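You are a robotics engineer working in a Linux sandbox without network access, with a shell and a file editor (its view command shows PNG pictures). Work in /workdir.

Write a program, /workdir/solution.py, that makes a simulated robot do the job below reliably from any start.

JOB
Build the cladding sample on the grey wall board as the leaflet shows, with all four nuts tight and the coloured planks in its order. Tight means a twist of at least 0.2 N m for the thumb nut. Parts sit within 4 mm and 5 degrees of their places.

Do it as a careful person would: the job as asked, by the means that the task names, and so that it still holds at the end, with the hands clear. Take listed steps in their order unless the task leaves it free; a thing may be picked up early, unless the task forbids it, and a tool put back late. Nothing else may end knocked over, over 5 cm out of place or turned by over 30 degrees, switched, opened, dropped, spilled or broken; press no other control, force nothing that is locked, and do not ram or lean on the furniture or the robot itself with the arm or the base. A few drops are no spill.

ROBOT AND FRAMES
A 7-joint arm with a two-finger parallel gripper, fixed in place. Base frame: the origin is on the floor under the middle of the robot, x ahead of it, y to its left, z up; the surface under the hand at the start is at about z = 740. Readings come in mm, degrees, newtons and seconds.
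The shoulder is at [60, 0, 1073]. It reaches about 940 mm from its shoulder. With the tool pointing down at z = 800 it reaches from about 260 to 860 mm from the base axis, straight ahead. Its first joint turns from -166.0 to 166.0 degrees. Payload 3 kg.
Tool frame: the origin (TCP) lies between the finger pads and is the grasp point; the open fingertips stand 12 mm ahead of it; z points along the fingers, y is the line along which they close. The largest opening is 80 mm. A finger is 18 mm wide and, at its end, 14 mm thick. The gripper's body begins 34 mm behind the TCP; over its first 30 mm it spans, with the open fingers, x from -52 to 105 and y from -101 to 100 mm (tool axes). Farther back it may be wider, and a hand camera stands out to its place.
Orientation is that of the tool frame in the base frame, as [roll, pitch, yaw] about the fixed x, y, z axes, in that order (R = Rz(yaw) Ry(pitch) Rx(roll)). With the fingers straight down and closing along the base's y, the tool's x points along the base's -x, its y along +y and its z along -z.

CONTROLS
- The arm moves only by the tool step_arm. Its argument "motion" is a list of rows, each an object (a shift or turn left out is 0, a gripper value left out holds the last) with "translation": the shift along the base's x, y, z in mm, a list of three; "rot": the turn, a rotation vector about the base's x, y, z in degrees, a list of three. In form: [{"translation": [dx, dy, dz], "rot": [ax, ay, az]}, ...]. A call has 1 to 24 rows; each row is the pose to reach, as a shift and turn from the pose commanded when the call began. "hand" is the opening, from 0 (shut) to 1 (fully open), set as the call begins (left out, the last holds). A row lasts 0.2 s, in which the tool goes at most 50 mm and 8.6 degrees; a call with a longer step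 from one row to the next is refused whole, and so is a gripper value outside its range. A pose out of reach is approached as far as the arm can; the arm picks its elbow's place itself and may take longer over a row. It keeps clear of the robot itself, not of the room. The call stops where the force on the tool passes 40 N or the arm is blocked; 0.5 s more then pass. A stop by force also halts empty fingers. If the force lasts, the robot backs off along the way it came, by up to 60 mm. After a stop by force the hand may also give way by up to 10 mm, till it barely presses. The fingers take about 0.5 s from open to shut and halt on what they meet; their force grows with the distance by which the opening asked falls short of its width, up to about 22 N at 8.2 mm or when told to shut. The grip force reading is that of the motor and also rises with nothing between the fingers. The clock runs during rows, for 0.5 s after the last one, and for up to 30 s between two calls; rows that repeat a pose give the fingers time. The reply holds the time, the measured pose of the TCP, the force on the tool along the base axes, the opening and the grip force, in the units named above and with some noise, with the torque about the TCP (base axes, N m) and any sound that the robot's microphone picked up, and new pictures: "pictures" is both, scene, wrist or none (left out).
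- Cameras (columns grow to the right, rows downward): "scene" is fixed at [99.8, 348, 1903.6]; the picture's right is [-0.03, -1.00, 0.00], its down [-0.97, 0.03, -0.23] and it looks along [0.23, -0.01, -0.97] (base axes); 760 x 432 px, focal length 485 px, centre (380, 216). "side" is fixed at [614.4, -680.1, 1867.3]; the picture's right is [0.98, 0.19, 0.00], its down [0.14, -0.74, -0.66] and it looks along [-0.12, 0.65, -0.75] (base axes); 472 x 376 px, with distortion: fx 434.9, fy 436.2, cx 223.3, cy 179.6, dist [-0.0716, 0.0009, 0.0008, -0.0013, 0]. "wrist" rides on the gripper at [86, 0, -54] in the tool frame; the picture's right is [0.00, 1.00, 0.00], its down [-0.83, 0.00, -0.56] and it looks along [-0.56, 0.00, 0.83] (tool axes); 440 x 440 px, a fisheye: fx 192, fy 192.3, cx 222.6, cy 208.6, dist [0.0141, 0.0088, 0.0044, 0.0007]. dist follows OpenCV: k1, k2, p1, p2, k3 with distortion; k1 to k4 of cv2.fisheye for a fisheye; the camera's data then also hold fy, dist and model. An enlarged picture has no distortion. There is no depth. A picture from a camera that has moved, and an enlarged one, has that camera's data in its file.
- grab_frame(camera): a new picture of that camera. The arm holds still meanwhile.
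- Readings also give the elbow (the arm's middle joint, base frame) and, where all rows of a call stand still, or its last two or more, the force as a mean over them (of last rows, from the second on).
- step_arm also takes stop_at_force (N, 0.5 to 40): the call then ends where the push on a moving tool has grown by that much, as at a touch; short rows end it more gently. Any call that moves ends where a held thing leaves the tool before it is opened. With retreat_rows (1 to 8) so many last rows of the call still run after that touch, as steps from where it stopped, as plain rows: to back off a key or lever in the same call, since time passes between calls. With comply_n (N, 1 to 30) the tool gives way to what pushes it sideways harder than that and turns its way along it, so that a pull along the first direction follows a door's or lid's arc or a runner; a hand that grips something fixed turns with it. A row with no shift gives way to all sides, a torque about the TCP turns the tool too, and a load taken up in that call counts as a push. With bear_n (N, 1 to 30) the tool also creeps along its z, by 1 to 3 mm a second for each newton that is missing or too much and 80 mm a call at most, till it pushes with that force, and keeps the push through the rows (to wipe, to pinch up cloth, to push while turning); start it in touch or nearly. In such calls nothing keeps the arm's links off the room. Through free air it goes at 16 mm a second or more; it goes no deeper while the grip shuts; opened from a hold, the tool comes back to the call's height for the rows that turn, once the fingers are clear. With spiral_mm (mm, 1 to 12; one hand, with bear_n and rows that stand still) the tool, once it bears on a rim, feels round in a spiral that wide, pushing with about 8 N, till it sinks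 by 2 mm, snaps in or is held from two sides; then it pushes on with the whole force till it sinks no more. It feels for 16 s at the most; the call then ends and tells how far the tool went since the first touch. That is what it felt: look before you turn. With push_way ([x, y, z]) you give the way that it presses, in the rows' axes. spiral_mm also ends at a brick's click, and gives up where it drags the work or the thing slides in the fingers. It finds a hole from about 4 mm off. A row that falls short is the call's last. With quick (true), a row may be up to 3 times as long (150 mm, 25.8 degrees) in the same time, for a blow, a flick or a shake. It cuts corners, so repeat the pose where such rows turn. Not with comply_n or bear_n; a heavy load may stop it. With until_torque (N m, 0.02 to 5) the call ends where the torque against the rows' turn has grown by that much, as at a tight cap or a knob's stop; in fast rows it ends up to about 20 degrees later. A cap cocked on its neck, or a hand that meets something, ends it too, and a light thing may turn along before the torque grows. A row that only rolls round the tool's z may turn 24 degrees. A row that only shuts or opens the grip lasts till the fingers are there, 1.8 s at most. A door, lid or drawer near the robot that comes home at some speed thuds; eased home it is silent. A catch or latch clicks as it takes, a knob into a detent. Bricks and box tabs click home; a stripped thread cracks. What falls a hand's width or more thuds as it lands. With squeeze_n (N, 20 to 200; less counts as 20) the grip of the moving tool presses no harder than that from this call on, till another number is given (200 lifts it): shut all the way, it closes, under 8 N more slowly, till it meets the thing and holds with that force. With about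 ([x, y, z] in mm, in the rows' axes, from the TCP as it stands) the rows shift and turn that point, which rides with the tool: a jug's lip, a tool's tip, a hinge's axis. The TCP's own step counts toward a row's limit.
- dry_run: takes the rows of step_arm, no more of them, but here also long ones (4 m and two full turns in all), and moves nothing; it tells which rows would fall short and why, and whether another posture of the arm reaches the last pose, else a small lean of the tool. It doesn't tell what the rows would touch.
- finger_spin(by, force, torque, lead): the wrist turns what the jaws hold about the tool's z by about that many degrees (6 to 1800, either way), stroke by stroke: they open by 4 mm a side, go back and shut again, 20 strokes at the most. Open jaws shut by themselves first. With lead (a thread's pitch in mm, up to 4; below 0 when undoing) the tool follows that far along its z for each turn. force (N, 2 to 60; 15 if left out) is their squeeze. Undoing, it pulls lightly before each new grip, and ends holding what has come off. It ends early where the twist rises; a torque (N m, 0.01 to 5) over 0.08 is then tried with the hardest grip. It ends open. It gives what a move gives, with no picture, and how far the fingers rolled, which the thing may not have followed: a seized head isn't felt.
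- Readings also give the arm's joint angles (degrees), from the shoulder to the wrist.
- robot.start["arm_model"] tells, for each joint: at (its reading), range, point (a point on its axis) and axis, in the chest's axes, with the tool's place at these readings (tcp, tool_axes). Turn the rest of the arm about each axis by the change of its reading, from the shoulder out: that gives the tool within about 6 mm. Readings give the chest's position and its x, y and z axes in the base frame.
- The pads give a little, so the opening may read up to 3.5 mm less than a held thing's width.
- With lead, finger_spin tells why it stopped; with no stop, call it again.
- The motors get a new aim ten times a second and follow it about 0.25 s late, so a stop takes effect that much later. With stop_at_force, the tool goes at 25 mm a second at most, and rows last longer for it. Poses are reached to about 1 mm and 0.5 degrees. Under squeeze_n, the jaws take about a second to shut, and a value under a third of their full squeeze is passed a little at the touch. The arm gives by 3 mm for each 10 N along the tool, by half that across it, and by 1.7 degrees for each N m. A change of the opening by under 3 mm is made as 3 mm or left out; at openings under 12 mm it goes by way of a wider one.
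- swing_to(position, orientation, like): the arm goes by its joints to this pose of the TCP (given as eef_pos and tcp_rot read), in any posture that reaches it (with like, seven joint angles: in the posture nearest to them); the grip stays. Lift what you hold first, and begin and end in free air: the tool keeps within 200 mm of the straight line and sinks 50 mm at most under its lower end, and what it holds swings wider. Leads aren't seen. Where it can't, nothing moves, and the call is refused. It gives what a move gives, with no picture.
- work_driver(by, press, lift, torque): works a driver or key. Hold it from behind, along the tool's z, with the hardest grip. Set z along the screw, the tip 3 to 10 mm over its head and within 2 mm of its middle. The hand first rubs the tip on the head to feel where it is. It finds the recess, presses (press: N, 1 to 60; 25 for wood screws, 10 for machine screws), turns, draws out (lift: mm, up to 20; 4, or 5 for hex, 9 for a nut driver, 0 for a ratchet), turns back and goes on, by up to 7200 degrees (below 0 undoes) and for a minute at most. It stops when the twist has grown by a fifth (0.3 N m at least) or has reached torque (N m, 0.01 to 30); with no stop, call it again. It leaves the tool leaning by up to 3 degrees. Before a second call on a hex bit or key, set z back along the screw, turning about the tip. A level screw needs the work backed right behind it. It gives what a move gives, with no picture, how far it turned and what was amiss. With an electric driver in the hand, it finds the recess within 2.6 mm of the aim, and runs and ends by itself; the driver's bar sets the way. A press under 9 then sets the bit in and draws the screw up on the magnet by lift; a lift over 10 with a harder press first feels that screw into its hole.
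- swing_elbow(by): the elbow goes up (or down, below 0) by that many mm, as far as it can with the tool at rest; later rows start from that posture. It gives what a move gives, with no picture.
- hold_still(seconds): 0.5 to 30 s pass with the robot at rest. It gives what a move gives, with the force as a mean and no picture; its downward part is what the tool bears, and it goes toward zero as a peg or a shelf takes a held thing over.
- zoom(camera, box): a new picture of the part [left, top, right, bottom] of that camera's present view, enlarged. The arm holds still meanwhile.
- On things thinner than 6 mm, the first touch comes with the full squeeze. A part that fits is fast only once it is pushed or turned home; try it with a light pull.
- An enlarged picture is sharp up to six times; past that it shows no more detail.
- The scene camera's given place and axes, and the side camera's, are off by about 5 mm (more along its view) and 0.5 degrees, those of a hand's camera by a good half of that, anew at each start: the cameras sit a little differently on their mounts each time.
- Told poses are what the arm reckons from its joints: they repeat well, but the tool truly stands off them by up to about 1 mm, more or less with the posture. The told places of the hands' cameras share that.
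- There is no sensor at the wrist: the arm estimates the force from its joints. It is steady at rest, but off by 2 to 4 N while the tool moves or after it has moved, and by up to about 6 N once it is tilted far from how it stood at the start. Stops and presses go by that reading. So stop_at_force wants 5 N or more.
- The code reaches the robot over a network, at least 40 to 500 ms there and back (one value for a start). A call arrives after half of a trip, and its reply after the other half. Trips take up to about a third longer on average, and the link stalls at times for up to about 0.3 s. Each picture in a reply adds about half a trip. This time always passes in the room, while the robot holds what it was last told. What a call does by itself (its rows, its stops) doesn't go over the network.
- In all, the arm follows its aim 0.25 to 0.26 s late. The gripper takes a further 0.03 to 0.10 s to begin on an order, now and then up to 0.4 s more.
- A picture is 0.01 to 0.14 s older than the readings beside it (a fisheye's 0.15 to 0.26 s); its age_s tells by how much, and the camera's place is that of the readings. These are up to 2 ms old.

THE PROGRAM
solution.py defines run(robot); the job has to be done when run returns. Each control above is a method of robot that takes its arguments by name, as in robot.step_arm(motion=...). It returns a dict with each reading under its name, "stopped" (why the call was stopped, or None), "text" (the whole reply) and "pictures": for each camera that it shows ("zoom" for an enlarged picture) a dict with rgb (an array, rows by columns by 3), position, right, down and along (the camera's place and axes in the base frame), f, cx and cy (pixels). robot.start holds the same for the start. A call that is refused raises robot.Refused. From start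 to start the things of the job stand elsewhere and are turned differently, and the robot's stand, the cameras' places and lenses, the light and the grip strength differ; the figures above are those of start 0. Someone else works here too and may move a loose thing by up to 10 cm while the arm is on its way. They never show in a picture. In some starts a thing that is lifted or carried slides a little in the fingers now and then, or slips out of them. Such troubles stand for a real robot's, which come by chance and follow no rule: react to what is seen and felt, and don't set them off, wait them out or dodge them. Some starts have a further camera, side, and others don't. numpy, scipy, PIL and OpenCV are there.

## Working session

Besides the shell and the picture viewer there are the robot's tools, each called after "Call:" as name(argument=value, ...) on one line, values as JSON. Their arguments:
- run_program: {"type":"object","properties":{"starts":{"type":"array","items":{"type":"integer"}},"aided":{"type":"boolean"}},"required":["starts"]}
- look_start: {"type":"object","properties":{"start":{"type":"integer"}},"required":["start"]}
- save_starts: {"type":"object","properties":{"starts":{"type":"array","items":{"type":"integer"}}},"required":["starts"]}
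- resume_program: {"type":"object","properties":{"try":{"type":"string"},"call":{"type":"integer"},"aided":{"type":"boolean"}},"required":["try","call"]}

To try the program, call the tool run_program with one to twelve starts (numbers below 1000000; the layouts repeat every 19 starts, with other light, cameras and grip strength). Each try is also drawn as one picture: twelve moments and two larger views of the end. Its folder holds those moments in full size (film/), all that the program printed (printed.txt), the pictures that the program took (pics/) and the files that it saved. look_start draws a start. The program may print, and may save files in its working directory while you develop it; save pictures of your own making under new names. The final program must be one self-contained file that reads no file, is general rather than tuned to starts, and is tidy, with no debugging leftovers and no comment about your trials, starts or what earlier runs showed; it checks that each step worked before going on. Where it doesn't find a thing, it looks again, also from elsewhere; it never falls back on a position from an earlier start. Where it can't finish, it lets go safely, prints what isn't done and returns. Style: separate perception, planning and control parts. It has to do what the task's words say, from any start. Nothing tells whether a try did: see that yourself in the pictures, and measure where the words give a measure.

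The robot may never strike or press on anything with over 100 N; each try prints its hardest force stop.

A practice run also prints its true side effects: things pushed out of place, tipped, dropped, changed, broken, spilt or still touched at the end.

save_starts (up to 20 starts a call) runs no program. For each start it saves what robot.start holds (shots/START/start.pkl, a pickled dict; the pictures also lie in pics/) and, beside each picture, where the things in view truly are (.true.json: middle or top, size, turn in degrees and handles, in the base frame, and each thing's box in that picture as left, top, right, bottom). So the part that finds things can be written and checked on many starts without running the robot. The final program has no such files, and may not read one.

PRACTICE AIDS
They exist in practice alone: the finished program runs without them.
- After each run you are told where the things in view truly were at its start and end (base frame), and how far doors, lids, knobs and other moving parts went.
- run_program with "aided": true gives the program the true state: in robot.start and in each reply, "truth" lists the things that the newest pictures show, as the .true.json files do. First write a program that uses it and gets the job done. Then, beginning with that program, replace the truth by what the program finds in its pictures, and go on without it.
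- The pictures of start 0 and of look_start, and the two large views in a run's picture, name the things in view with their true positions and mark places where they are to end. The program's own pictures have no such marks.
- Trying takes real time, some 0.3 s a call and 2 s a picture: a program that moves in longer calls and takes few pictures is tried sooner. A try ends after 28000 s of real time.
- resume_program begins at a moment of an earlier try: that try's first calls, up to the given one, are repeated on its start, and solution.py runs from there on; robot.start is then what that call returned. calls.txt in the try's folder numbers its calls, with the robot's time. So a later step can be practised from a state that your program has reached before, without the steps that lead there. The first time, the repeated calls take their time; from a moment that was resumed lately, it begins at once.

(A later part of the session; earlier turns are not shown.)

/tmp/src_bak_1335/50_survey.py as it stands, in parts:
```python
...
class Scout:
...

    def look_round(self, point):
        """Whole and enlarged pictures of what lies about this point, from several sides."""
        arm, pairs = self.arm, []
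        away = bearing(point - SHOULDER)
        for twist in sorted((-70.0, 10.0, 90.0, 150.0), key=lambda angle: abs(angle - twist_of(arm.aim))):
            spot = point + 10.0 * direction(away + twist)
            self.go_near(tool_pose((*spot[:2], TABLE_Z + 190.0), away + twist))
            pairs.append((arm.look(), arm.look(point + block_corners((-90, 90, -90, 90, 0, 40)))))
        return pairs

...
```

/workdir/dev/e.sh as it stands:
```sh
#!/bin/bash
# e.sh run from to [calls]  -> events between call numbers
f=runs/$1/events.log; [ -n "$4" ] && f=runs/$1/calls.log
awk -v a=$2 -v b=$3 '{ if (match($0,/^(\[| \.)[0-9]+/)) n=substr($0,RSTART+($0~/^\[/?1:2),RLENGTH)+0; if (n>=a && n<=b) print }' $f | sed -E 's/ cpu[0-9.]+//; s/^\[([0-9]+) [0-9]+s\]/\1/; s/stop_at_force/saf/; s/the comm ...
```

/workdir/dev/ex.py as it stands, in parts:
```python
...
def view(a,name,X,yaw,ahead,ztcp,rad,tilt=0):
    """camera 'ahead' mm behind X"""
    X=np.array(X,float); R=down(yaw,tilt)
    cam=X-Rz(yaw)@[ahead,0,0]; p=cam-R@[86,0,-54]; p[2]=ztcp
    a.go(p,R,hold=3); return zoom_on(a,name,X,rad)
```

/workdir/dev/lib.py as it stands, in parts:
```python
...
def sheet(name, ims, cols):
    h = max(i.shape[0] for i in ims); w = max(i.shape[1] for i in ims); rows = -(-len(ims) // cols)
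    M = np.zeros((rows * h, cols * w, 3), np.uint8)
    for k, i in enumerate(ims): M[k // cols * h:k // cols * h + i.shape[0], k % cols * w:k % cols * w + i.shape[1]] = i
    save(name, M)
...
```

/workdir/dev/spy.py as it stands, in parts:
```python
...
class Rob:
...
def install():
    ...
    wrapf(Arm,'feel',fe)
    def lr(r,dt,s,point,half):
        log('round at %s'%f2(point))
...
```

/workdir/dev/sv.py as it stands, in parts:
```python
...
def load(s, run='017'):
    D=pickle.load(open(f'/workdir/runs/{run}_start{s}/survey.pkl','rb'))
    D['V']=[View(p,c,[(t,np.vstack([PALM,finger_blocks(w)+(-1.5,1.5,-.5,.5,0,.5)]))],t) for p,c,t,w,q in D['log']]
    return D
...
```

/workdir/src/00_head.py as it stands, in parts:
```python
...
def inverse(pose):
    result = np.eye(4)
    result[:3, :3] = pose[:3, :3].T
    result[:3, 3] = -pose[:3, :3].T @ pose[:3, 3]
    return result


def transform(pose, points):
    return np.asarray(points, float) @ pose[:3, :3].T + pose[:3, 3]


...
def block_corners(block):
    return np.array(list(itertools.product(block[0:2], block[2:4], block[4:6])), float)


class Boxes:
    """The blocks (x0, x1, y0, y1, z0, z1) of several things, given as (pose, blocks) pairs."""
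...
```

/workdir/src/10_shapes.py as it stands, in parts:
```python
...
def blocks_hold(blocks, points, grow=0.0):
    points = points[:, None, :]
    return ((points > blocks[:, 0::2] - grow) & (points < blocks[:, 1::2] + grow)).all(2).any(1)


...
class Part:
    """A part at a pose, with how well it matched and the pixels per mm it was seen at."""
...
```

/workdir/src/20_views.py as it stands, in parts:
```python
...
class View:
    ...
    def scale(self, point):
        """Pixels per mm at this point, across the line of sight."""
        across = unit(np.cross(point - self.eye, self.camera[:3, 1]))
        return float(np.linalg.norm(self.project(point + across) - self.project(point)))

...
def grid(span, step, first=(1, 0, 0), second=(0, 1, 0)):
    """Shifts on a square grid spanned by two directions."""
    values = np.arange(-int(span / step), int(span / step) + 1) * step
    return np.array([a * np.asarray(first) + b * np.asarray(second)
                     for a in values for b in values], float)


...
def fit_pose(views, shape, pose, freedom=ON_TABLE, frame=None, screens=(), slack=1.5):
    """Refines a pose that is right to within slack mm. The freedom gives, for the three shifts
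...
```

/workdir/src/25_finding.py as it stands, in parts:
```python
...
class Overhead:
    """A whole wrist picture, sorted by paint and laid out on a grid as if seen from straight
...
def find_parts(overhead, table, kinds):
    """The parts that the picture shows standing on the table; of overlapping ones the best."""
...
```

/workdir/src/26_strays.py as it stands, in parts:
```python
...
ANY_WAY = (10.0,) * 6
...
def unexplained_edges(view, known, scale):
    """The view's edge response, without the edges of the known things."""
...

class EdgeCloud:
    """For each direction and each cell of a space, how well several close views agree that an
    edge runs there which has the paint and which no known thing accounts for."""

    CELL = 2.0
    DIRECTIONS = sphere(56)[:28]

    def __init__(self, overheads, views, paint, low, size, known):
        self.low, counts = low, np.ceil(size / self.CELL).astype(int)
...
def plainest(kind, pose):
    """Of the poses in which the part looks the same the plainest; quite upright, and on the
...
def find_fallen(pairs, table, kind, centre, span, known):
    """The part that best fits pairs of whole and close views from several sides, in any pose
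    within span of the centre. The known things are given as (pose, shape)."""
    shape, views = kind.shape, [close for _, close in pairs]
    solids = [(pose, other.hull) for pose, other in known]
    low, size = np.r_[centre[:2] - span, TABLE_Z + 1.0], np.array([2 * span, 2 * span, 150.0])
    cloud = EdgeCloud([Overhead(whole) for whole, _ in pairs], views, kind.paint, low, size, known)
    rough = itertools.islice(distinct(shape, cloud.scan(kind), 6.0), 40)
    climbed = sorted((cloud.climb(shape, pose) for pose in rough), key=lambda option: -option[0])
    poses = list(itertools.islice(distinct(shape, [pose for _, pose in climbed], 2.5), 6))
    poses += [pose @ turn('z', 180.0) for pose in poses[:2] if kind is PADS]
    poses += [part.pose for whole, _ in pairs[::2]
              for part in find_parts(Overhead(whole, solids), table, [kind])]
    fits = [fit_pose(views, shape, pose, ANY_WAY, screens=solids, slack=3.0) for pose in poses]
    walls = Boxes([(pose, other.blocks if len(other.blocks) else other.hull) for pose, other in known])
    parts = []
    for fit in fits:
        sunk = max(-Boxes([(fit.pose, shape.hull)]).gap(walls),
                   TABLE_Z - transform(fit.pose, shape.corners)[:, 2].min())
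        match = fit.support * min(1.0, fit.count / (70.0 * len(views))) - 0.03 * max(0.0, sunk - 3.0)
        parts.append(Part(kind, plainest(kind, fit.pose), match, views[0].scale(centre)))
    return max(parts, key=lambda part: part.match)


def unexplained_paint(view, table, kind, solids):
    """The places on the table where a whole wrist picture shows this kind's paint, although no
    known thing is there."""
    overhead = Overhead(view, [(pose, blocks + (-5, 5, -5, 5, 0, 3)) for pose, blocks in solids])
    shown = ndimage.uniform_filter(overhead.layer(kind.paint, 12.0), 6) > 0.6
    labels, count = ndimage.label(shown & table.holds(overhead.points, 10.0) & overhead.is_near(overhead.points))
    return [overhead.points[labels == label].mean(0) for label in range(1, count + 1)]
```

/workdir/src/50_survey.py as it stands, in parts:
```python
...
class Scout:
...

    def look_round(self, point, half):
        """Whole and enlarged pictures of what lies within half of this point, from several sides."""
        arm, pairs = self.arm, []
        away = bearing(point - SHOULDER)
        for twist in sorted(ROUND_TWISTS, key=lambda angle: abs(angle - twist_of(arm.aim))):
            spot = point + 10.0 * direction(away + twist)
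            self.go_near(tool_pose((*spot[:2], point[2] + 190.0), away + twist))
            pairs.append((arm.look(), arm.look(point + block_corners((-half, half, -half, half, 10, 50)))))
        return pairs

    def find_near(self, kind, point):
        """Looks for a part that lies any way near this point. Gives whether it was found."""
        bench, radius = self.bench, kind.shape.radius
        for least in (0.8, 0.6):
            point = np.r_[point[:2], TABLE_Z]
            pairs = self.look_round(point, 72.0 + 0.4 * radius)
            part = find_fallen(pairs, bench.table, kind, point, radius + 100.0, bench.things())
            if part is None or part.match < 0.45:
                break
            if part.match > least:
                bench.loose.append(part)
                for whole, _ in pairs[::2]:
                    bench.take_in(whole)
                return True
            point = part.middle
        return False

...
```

View /workdir/pics/a.png

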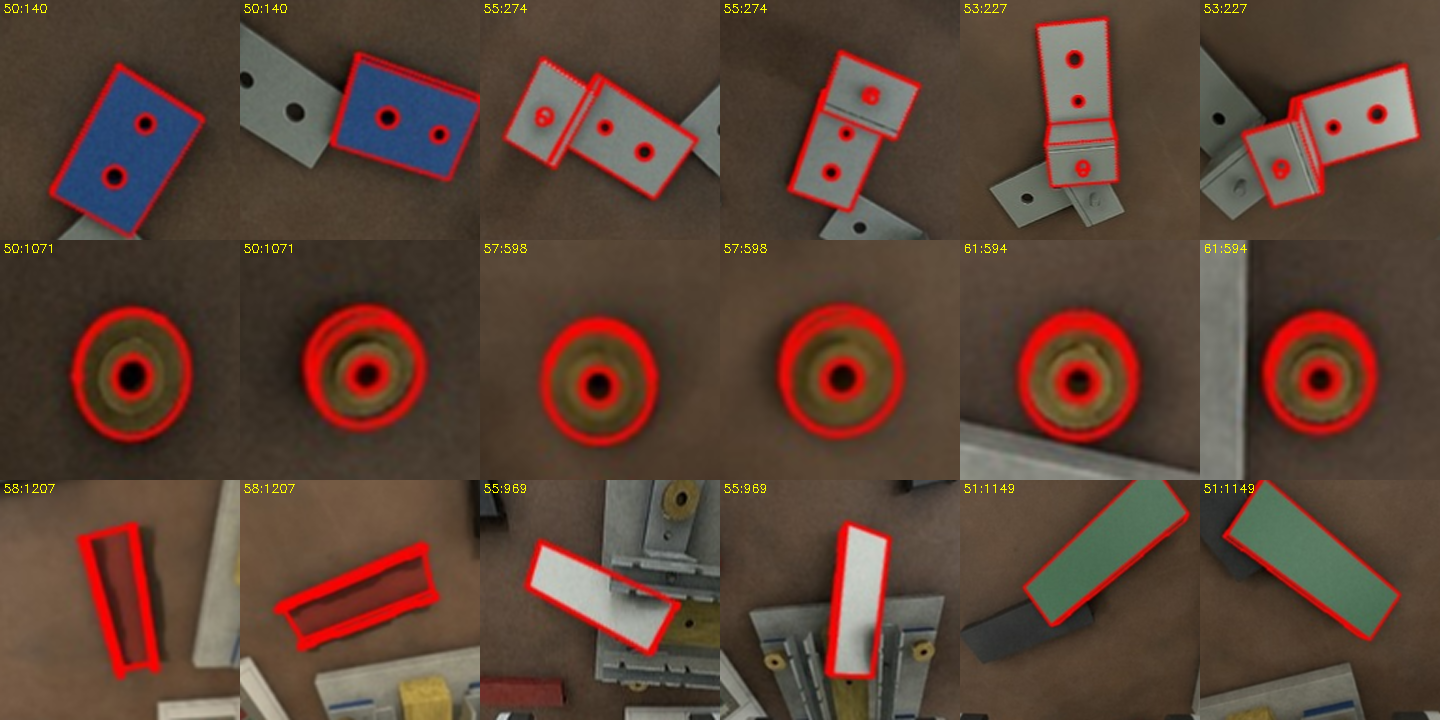

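```bash
cd /workdir && python3 - <<'EOF'
import sys; sys.path.insert(0,'dev')
from lib import *
ims=[]
for r,n,ix in (('56',1016,(0,1,2)),('59',802,(0,1,2)),('58',224,(0,2))):
    for i in ix: ims.append(cv2.resize(pickle.load(open(f'runs/033_start{r}/v{n:04d}_round{i}b.pkl','rb'))[0].rgb,(380,380),interpolation=cv2.INTER_AREA))
sheet('pics/a.png',ims,4)
EOF
dev/e.sh 033_start59 780 802 | grep -av "feel"; dev/e.sh 033_start58 205 245 | grep -a "SETB\|round\|FOUND"; dev/e.sh 033_start56 1016 1056 | grep -a "rescue\|plan\|inhand\|FOUND"
```

```text
782 INJECT drop rail
784 SETBACK the rail slipped (injected) at 515.2 383.3 839.0 -0.0 0.0 114.2
802 round at 515.2 383.3 740.0
802 FOUND rail m0.07 mid[663.4 488.6 769.1] up[1.5 7.0 6.9] stands False
207 SETBACK the bracket slipped (injected) at 435.0 340.7 804.0 -0.0 -0.0 134.5
224 round at 435.0 340.7 740.0
224 FOUND bracket m0.43 mid[547.5 251.6 764.1] up[0.8 0.0 10.0] stands False
238 round at 385.8 301.4 740.0
238 FOUND bracket m0.88 mid[410.0 372.2 780.8] up[-10.0 -0.0 0.1] stands False
1016 FOUND rail m0.82 mid[745.4 -213.2 752.1] up[0.0 0.5 -10.0] stands False
1016 rescue roll-3 lay incl63 roll55 up[-3.5 -8.2 -4.5]
1016 plan rail table c5.9 tilt-3 tw37 s0.00 w22 p5.0 at 745.2 -212.7 764.1 14.6 523.6 -61.2 809.1 87.0
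1020 rescue roll-3 lay incl63 roll55 up[-3.5 -8.2 -4.5]
1020 plan rail table c6.4 tilt-3 tw35 s0.00 w22 p4.3 at 741.7 -213.4 764.1 14.4 619.5 350.0 809.1 46.8
1022 rescue roll-3 lay incl63 roll55 up[-3.5 -8.2 -4.5]
1022 plan rail table c6.6 tilt-3 tw35 s0.00 w22 p4.1 at 742.0 -213.3 764.1 14.4 619.5 350.0 809.1 46.8
1034 inhand rail d[-0.3 -0.2 0.8 0.0 0.6 0.2] sup0.76 n198
```

View /workdir/pics/a.png

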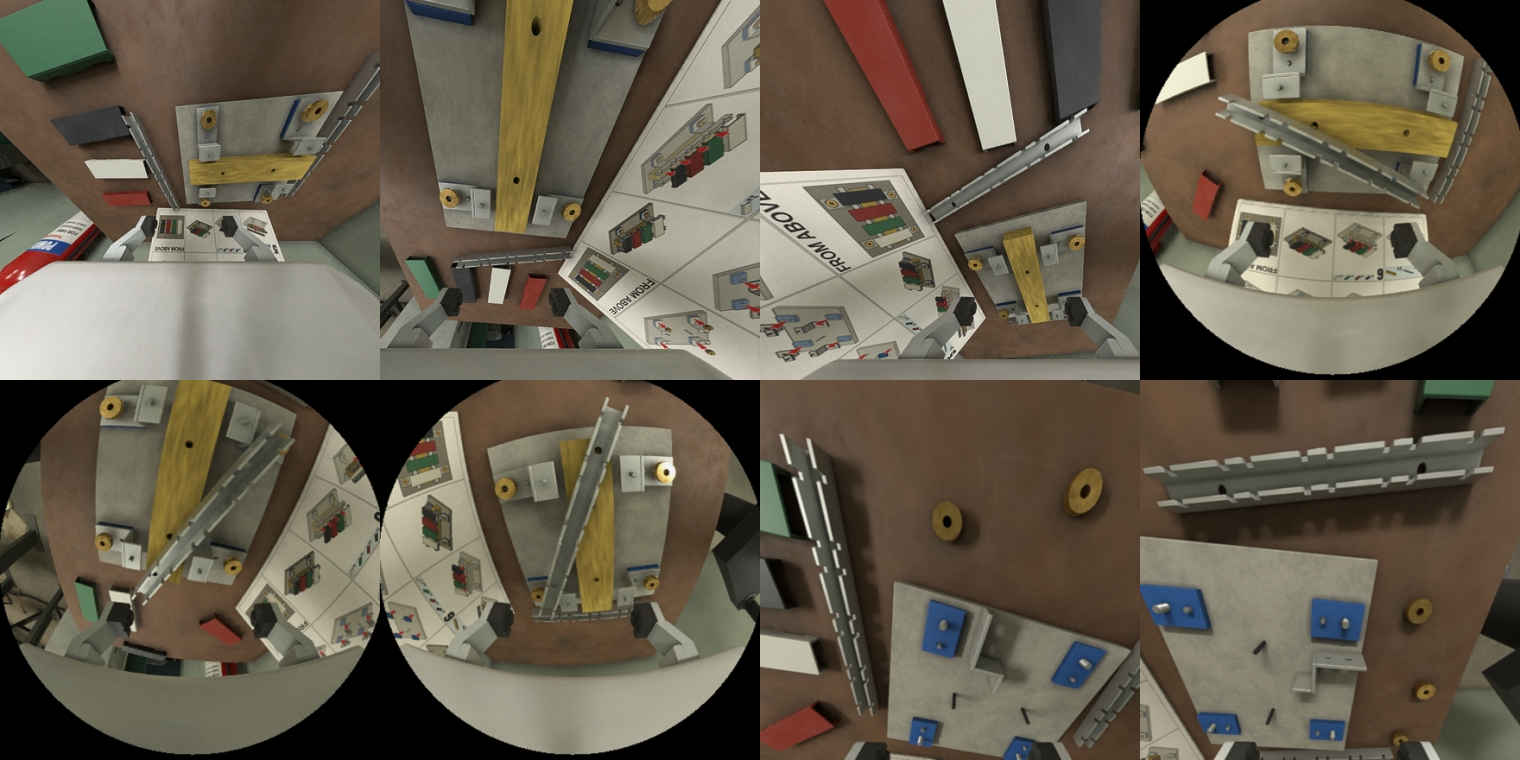

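```bash
cd /workdir && python3 - <<'EOF'
def sub(f,a,b):
    t=open(f).read(); assert t.count(a)==1,(f,a,t.count(a))
    open(f,'w').write(t.replace(a,b))
f='src/26_strays.py'
t=open(f).read()
i=t.index('def edge_points'); j=t.index('class EdgeCloud')
t=t[:i]+'''def shown_in_most(views, images, points, share):
    return points[np.mean([view.at(image, points) for view, image in zip(views, images)], axis=0) > share]


'''+t[j:]
i=t.index('def rough_poses'); j=t.index('    if len(points) < 20')
t=t[:i]+'''def rough_poses(wholes, views, kind, centre, span, known):
    """The poses in which the part best accounts for the edges of its paint that no known thing does."""
    shape = kind.shape
    paints = [cv2.dilate(Overhead(whole).paints[kind.paint], np.ones((5, 5))) for whole in wholes]
    edges = [unexplained_edges(view, known, view.scale(centre + 30.0 * UP)) for view in views]
    any_edges, layer = [one.max(0) for one in edges], centre + grid(span, EdgeCloud.CELL)
    points = np.vstack([
        shown_in_most(views, any_edges, shown_in_most(wholes, paints, layer + height * UP, 0.55), 0.35)
        for height in np.arange(1.0, 150.0, EdgeCloud.CELL)])
    for pose, other in known:
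        grown = other.hull + (-3, 3, -3, 3, -3, 0.5)
        points = points[~blocks_hold(grown, transform(inverse(pose), points))]
'''+t[j:]
i=t.index('    shape, views = kind.shape, [close for _, close in pairs]\n    screens'); j=t.index('def unexplained_paint')
t=t[:i]+'''    shape, (wholes, closes) = kind.shape, zip(*pairs)
    is_long = shape.radius > 100.0
    views = closes + wholes * is_long
    solids = [(pose, other.solids) for pose, other in known]
    screens = [(pose, other.hull) for pose, other in known]
    walls = Boxes(solids + [(table.pose, [(-2000, 2000, -2000, 2000, -100, 0)])])

    def fitted(pose):
        near = [screen for screen in screens if Boxes([screen]).gap(Boxes([(pose, shape.hull)]), 80.0) < 80.0]
        fit = fit_pose(views, shape, pose, ANY_WAY, screens=near, slack=3.0)
        sunk = -Boxes([(fit.pose, shape.solids)]).gap(walls)
        match = fit.support * min(1.0, fit.count / (70.0 * len(views))) - 0.03 * max(0.0, sunk - 3.0)
        return Part(kind, fit.pose, match, closes[0].scale(centre))

    poses = rough_poses(wholes, wholes if is_long else closes, kind, centre, span, known)
    poses += [part.pose for whole in wholes[::2] for part in find_parts(Overhead(whole, screens), table, [kind])]
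    best = max(map(fitted, poses), key=lambda part: part.match, default=None)
    for _ in range(3 if best else 0):
        former, others = best, map(fitted, [best.pose] + lookalikes(kind, best.pose))
        best = max(best, *others, key=lambda part: part.match)
        if best.match < former.match + 0.02:
            break
    return best and replace(best, pose=plainest(kind, best.pose))


'''+t[j:]
open(f,'w').write(t)
sub('src/50_survey.py','self.look_round(point, 72.0 + 0.4 * radius)','self.look_round(point)')
sub('src/50_survey.py','''    def look_round(self, point, half):
        """Whole and enlarged pictures of what lies within half of this point, from several sides."""''','''    def look_round(self, point):
        """Whole and enlarged pictures of what lies about this point, from several sides."""''')
sub('src/50_survey.py','block_corners((-half, half, -half, half, 10, 50))','block_corners((-85, 85, -85, 85, 10, 50))')
sub('dev/spy.py','def lr(r,dt,s,point,half)','def lr(r,dt,s,point)')
EOF
(python3 dev/ff.py 59:785 58:208 56:999 54:936 51:875 51:910 58:973 55:904 > /tmp/o1 2>&1 &  python3 dev/ff.py 59:1275 56:1107 52:1046 54:867  53:821 54:382 57:598 50:707 52:448 55:241 61:290 51:284 > /tmp/o2 2>&1; wait); cat /tmp/o1 /tmp/o2
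```

```text
Traceback (most recent call last):
  File "/workdir/dev/ff.py", line 20, in <module>
    r,_,n=a.partition(':'); r='runs/'+(r if '_' in r else '033_start'+r); ims+=sum((case(*c) for c in cases(r) if not n or c[1]==min(x[1] for x in cases(r) if x[1]>=int(n))),[])
                                                                               ~~~^^^^^^^^^^^^^^^^^^^^^^^^^^^^^^^^^^^^^^^^^^^^^^^^^^^^^^^^^^^^^^^^^^^^^^^^^^^^^^^^^^^^^^^^^^^^^^^
  File "/workdir/dev/ff.py", line 20, in <genexpr>
    r,_,n=a.partition(':'); r='runs/'+(r if '_' in r else '033_start'+r); ims+=sum((case(*c) for c in cases(r) if not n or c[1]==min(x[1] for x in cases(r) if x[1]>=int(n))),[])
                                                                                    ~~~~^^^^
  File "/workdir/dev/ff.py", line 6, in case
    t=time.process_time(); f=find_fallen(pairs,b.table,k,centre,k.shape.radius+100,b.things())
                             ~~~~~~~~~~~^^^^^^^^^^^^^^^^^^^^^^^^^^^^^^^^^^^^^^^^^^^^^^^^^^^^^^
  File "/workdir/src/26_strays.py", line 165, in find_fallen
    views = closes + wholes * is_long
                     ~~~~~~~^~~~~~~~~
TypeError: can't multiply sequence by non-int of type 'numpy.bool'
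Traceback (most recent call last):
  File "/workdir/dev/ff.py", line 20, in <module>
    r,_,n=a.partition(':'); r='runs/'+(r if '_' in r else '033_start'+r); ims+=sum((case(*c) for c in cases(r) if not n or c[1]==min(x[1] for x in cases(r) if x[1]>=int(n))),[])
                                                                               ~~~^^^^^^^^^^^^^^^^^^^^^^^^^^^^^^^^^^^^^^^^^^^^^^^^^^^^^^^^^^^^^^^^^^^^^^^^^^^^^^^^^^^^^^^^^^^^^^^
  File "/workdir/dev/ff.py", line 20, in <genexpr>
    r,_,n=a.partition(':'); r='runs/'+(r if '_' in r else '033_start'+r); ims+=sum((case(*c) for c in cases(r) if not n or c[1]==min(x[1] for x in cases(r) if x[1]>=int(n))),[])
                                                                                    ~~~~^^^^
  File "/workdir/dev/ff.py", line 6, in case
    t=time.process_time(); f=find_fallen(pairs,b.table,k,centre,k.shape.radius+100,b.things())
                             ~~~~~~~~~~~^^^^^^^^^^^^^^^^^^^^^^^^^^^^^^^^^^^^^^^^^^^^^^^^^^^^^^
  File "/workdir/src/26_strays.py", line 165, in find_fallen
    views = closes + wholes * is_long
                     ~~~~~~~^~~~~~~~~
TypeError: can't multiply sequence by non-int of type 'numpy.bool'
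```

```bash
cd /workdir && wc -l src/*.py && ls runs | tail -5 && ls dev && cat src/26_strays.py
```

```text
   160 src/00_head.py
   351 src/10_shapes.py
   298 src/20_views.py
   246 src/25_finding.py
   194 src/26_strays.py
   111 src/28_bench.py
   152 src/30_paths.py
   271 src/35_moves.py
   103 src/36_rescue.py
    47 src/38_seats.py
   178 src/40_arm.py
   296 src/50_survey.py
   267 src/60_handling.py
   201 src/70_job.py
  2875 total
033_start57
033_start58
033_start59
033_start60
033_start61
__pycache__
all.sh
build.py
c1.py
c2.py
c3.py
cat.py
data.py
e.sh
ev.py
ex.py
ff.py
fk.py
he.npy
layouts.py
lib.py
m.py
m1.py
m2.py
m3.py
m4.py
m5.py
meas.py
off.py
ortho0.py
q.py
rs.py
rv.py
spy.py
state.pkl
sv.py
t1.py
t10.py
t11.py
t2.py
t3.py
t4.py
t5.py
t6.py
t7.py
t8.py
t9.py
use.sh
xp.py


# ======================================================================================
# Perception: finding a fallen part, however it lies
# ======================================================================================

ANY_WAY = (10.0,) * 6
CORE_RADIUS = 48.0


def seen_from_above(shape, up, most, radius=np.inf):
    """Some edge points, about the shape's middle, and their tangents, as they show from above."""
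    points, tangents = shape.outline(shape.middle + 250.0 * up)
    near = np.flatnonzero(np.abs(points - shape.middle).max(1) < radius)
    chosen = near[np.linspace(0, len(near) - 1, min(most, len(near))).astype(int)]
    return points[chosen] - shape.middle, tangents[chosen]


@functools.cache
def core_templates(kind):
    """The middle stretch of a part's edges, turned every way, as (turn, points, tangents)."""
    templates = []
    for up in sphere(200):
        if bearing(up) % 360.0 < 360.0 / kind.turns + 5.0:
            points, tangents = seen_from_above(kind.shape, up, 60, CORE_RADIUS)
            turns = (turn('z', yaw) @ turn_between(up, UP) for yaw in range(0, 360, 12))
            templates += [(way, transform(way, points), transform(way, tangents)) for way in turns]
    return templates


def unexplained_edges(view, known, scale):
    """The view's edge response, without the edges of the known things."""
    explained = np.zeros((EDGE_BINS, *view.rgb.shape[:2]), np.uint8)
    for pose, shape in known:
        points, tangents = visible_edges(view.without_screens(), shape, pose)
        pixels, normals = view.normals(transform(pose, points), tangents @ pose[:3, :3].T)
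        columns, rows = np.round(pixels).astype(int).T
        explained[(edge_bins(normals) + [[-1], [0], [1]]) % EDGE_BINS, rows, columns] = 1
    width = 2 * round(3.0 * scale) + 3
    disc = cv2.getStructuringElement(cv2.MORPH_ELLIPSE, (width, width))
    return view.response(max(1, round(scale))) * [1 - cv2.dilate(one, disc) for one in explained]


def shown_in_most(views, images, points, share):
    return points[np.mean([view.at(image, points) for view, image in zip(views, images)], axis=0) > share]


class EdgeCloud:
    """For each direction and each cell of the space about some points, how well several views
    agree that an edge runs there."""

    CELL = 2.0
    DIRECTIONS = sphere(56)[:28]

    def __init__(self, views, edges, points):
        self.low = points.min(0) - 8.0
        counts = self._cells(points.max(0) + 8.0)
        cells, each = tuple(self._cells(points).T), np.arange(len(points))
        responses = [view.at(one, points) for view, one in zip(views, edges)]
        self.values = np.zeros((len(self.DIRECTIONS), *counts), np.uint8)
        self.smooth = np.zeros_like(self.values)
        for values, smooth, along in zip(self.values, self.smooth, self.DIRECTIONS):
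            agreed = np.mean([response[edge_bins(view.normals(points, along)[1]), each]
                              for view, response in zip(views, responses)], axis=0)
            values[cells] = 255.0 * agreed ** 2
            smooth[:] = ndimage.uniform_filter(ndimage.maximum_filter(values, 2), 2, origin=-1)

    def _cells(self, points):
        return np.round((points - self.low) / self.CELL).astype(int)

    def _bins(self, tangents):
        return np.abs(tangents @ self.DIRECTIONS.T).argmax(-1)

    def scan(self, kind):
        """For each way that the part may be turned its best rough pose; the best ones first."""
        cell = 2 * self.CELL
        border = int(1.8 * min(kind.shape.radius, CORE_RADIUS) / cell) + 2
        coarse = np.array([ndimage.maximum_filter(one, 4)[::2, ::2, ::2].copy() for one in self.values])
        density = ndimage.gaussian_filter(coarse.max(0) ** 2.0, border / 4.0, mode='constant')
        places = np.column_stack(np.unravel_index(np.argsort(-density, None)[:5000], density.shape))
        coarse = np.pad(coarse, [(0, 0)] + 3 * [(border, border)])
        starts, found = (places + border) @ coarse.strides[1:], []
        for way, points, tangents in core_templates(kind):
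            offsets = np.column_stack([self._bins(tangents), np.round(points / cell).astype(int)])
            sums = coarse.take((offsets @ coarse.strides)[:, None] + starts).sum(0, dtype=np.uint16)
            found.append((int(sums.max()), moved_to(way, self.low + cell * places[sums.argmax()])))
        return [pose @ shift(*-kind.shape.middle) for _, pose in sorted(found, key=lambda f: -f[0])]

    def _scores(self, poses, points, tangents):
        turned = poses[:, :3, :3].transpose(0, 2, 1)
        cells = self._cells(points @ turned + poses[:, None, :3, 3])
        inside = ((cells >= 0) & (cells < self.values.shape[1:])).all(2)
        cells[~inside] = 0
        return (self.smooth[(self._bins(tangents @ turned), *cells.transpose(2, 0, 1))] * inside).mean(1)

    def climb(self, shape, pose):
        """Betters a rough pose, by one shift or turn at a time. Gives the score and the pose."""
        points, tangents = seen_from_above(shape, pose[2, :3], 160)
        pose = pose @ shift(*shape.middle)
        spans = max(6.0, 1.5 * (shape.radius - CORE_RADIUS)), 6.0, 6.0, 14.0, 12.0, 12.0
        for scale, axis in itertools.product((1.0, 1.0, 0.5, 0.3), (5, 4, 1, 2, 3, 0)):
            values = scale * spans[axis] * np.linspace(-1, 1, 1 + 2 * int(max(12.0, spans[axis] / 1.5)))
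            poses = np.array([pose @ nudge(value * np.eye(6)[axis]) for value in values])
            scores = self._scores(poses, points, tangents) - 0.02 * np.abs(values)
            pose = poses[scores.argmax()]
        return scores.max(), pose @ shift(*-shape.middle)


def distinct(shape, poses, apart):
    """The poses that do not fill nearly the same space as an earlier one."""
    taken = []
    for pose in poses:
        corners = transform(pose, shape.corners)
        if all(np.linalg.norm(corners[:, None] - other, axis=2).min(1).max() > apart for other in taken):
            taken.append(corners)
            yield pose


def plainest(kind, pose):
    """Of the poses in which the part looks the same the plainest; quite upright, and on the
    table, if it nearly is."""
    middle = kind.shape.middle
    if kind.two_faced and pose[2, 2] < 0.0:
        pose = pose @ about(middle, turn('y', 180.0))
    lean = np.degrees(np.arccos(np.clip(pose[2, 2], -1.0, 1.0)))
    if np.radians(lean) * kind.shape.radius < 2.5 and lean < 4.0:
        pose = flat(*transform(pose, middle), bearing(pose[:3, 0])) @ shift(*-middle)
        return moved_to(pose, (*pose[:2, 3], TABLE_Z)) if pose[2, 3] < TABLE_Z + 2.5 else pose
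    if kind is NUTS:
        return flat(*pose[:3, 3], bearing(pose[:3, 2])) @ turn('y', lean)
    return pose


def rough_poses(wholes, views, kind, centre, span, known):
    """The poses in which the part best accounts for the edges of its paint that no known thing does."""
    shape = kind.shape
    paints = [cv2.dilate(Overhead(whole).paints[kind.paint], np.ones((5, 5))) for whole in wholes]
    edges = [unexplained_edges(view, known, view.scale(centre + 30.0 * UP)) for view in views]
    any_edges, layer = [one.max(0) for one in edges], centre + grid(span, EdgeCloud.CELL)
    points = np.vstack([
        shown_in_most(views, any_edges, shown_in_most(wholes, paints, layer + height * UP, 0.55), 0.35)
        for height in np.arange(1.0, 150.0, EdgeCloud.CELL)])
    for pose, other in known:
        grown = other.hull + (-3, 3, -3, 3, -3, 0.5)
        points = points[~blocks_hold(grown, transform(inverse(pose), points))]
    if len(points) < 20:
        return []
    cloud = EdgeCloud(views, edges, points)
    scanned = itertools.islice(distinct(shape, cloud.scan(kind), 6.0), 40)
    climbed = sorted((cloud.climb(shape, pose) for pose in scanned), key=lambda option: -option[0])
    return list(itertools.islice(distinct(shape, [pose for _, pose in climbed], 2.5), 6))


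def lookalikes(kind, pose):
    """The poses that fill much the same space with the part turned over."""
    turns = [turn('x', 180.0), turn('y', 180.0), turn('z', 180.0)] + [turn('x', 90.0), turn('x', -90.0)]
    return [pose @ about(kind.shape.middle, one) for one in turns]


def find_fallen(pairs, table, kind, centre, span, known):
    """The part that best fits pairs of whole and close views from several sides, in any pose
    within span of the centre; or None. The known things are given as (pose, shape)."""
    shape, (wholes, closes) = kind.shape, zip(*pairs)
    is_long = shape.radius > 100.0
    views = closes + wholes * is_long
    solids = [(pose, other.solids) for pose, other in known]
    screens = [(pose, other.hull) for pose, other in known]
    walls = Boxes(solids + [(table.pose, [(-2000, 2000, -2000, 2000, -100, 0)])])

    def fitted(pose):
        near = [screen for screen in screens if Boxes([screen]).gap(Boxes([(pose, shape.hull)]), 80.0) < 80.0]
        fit = fit_pose(views, shape, pose, ANY_WAY, screens=near, slack=3.0)
        sunk = -Boxes([(fit.pose, shape.solids)]).gap(walls)
        match = fit.support * min(1.0, fit.count / (70.0 * len(views))) - 0.03 * max(0.0, sunk - 3.0)
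        return Part(kind, fit.pose, match, closes[0].scale(centre))

    poses = rough_poses(wholes, wholes if is_long else closes, kind, centre, span, known)
    poses += [part.pose for whole in wholes[::2] for part in find_parts(Overhead(whole, screens), table, [kind])]
    best = max(map(fitted, poses), key=lambda part: part.match, default=None)
    for _ in range(3 if best else 0):
        former, others = best, map(fitted, [best.pose] + lookalikes(kind, best.pose))
        best = max(best, *others, key=lambda part: part.match)
        if best.match < former.match + 0.02:
            break
    return best and replace(best, pose=plainest(kind, best.pose))


def unexplained_paint(view, table, kind, solids):
    """The places on the table where a whole wrist picture shows this kind's paint, although no
    known thing is there."""
    overhead = Overhead(view, [(pose, blocks + (-5, 5, -5, 5, 0, 3)) for pose, blocks in solids])
    shown = ndimage.uniform_filter(overhead.layer(kind.paint, 12.0), 6) > 0.6
    labels, count = ndimage.label(shown & table.holds(overhead.points, 10.0) & overhead.is_near(overhead.points))
    return [overhead.points[labels == label].mean(0) for label in range(1, count + 1)]
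```

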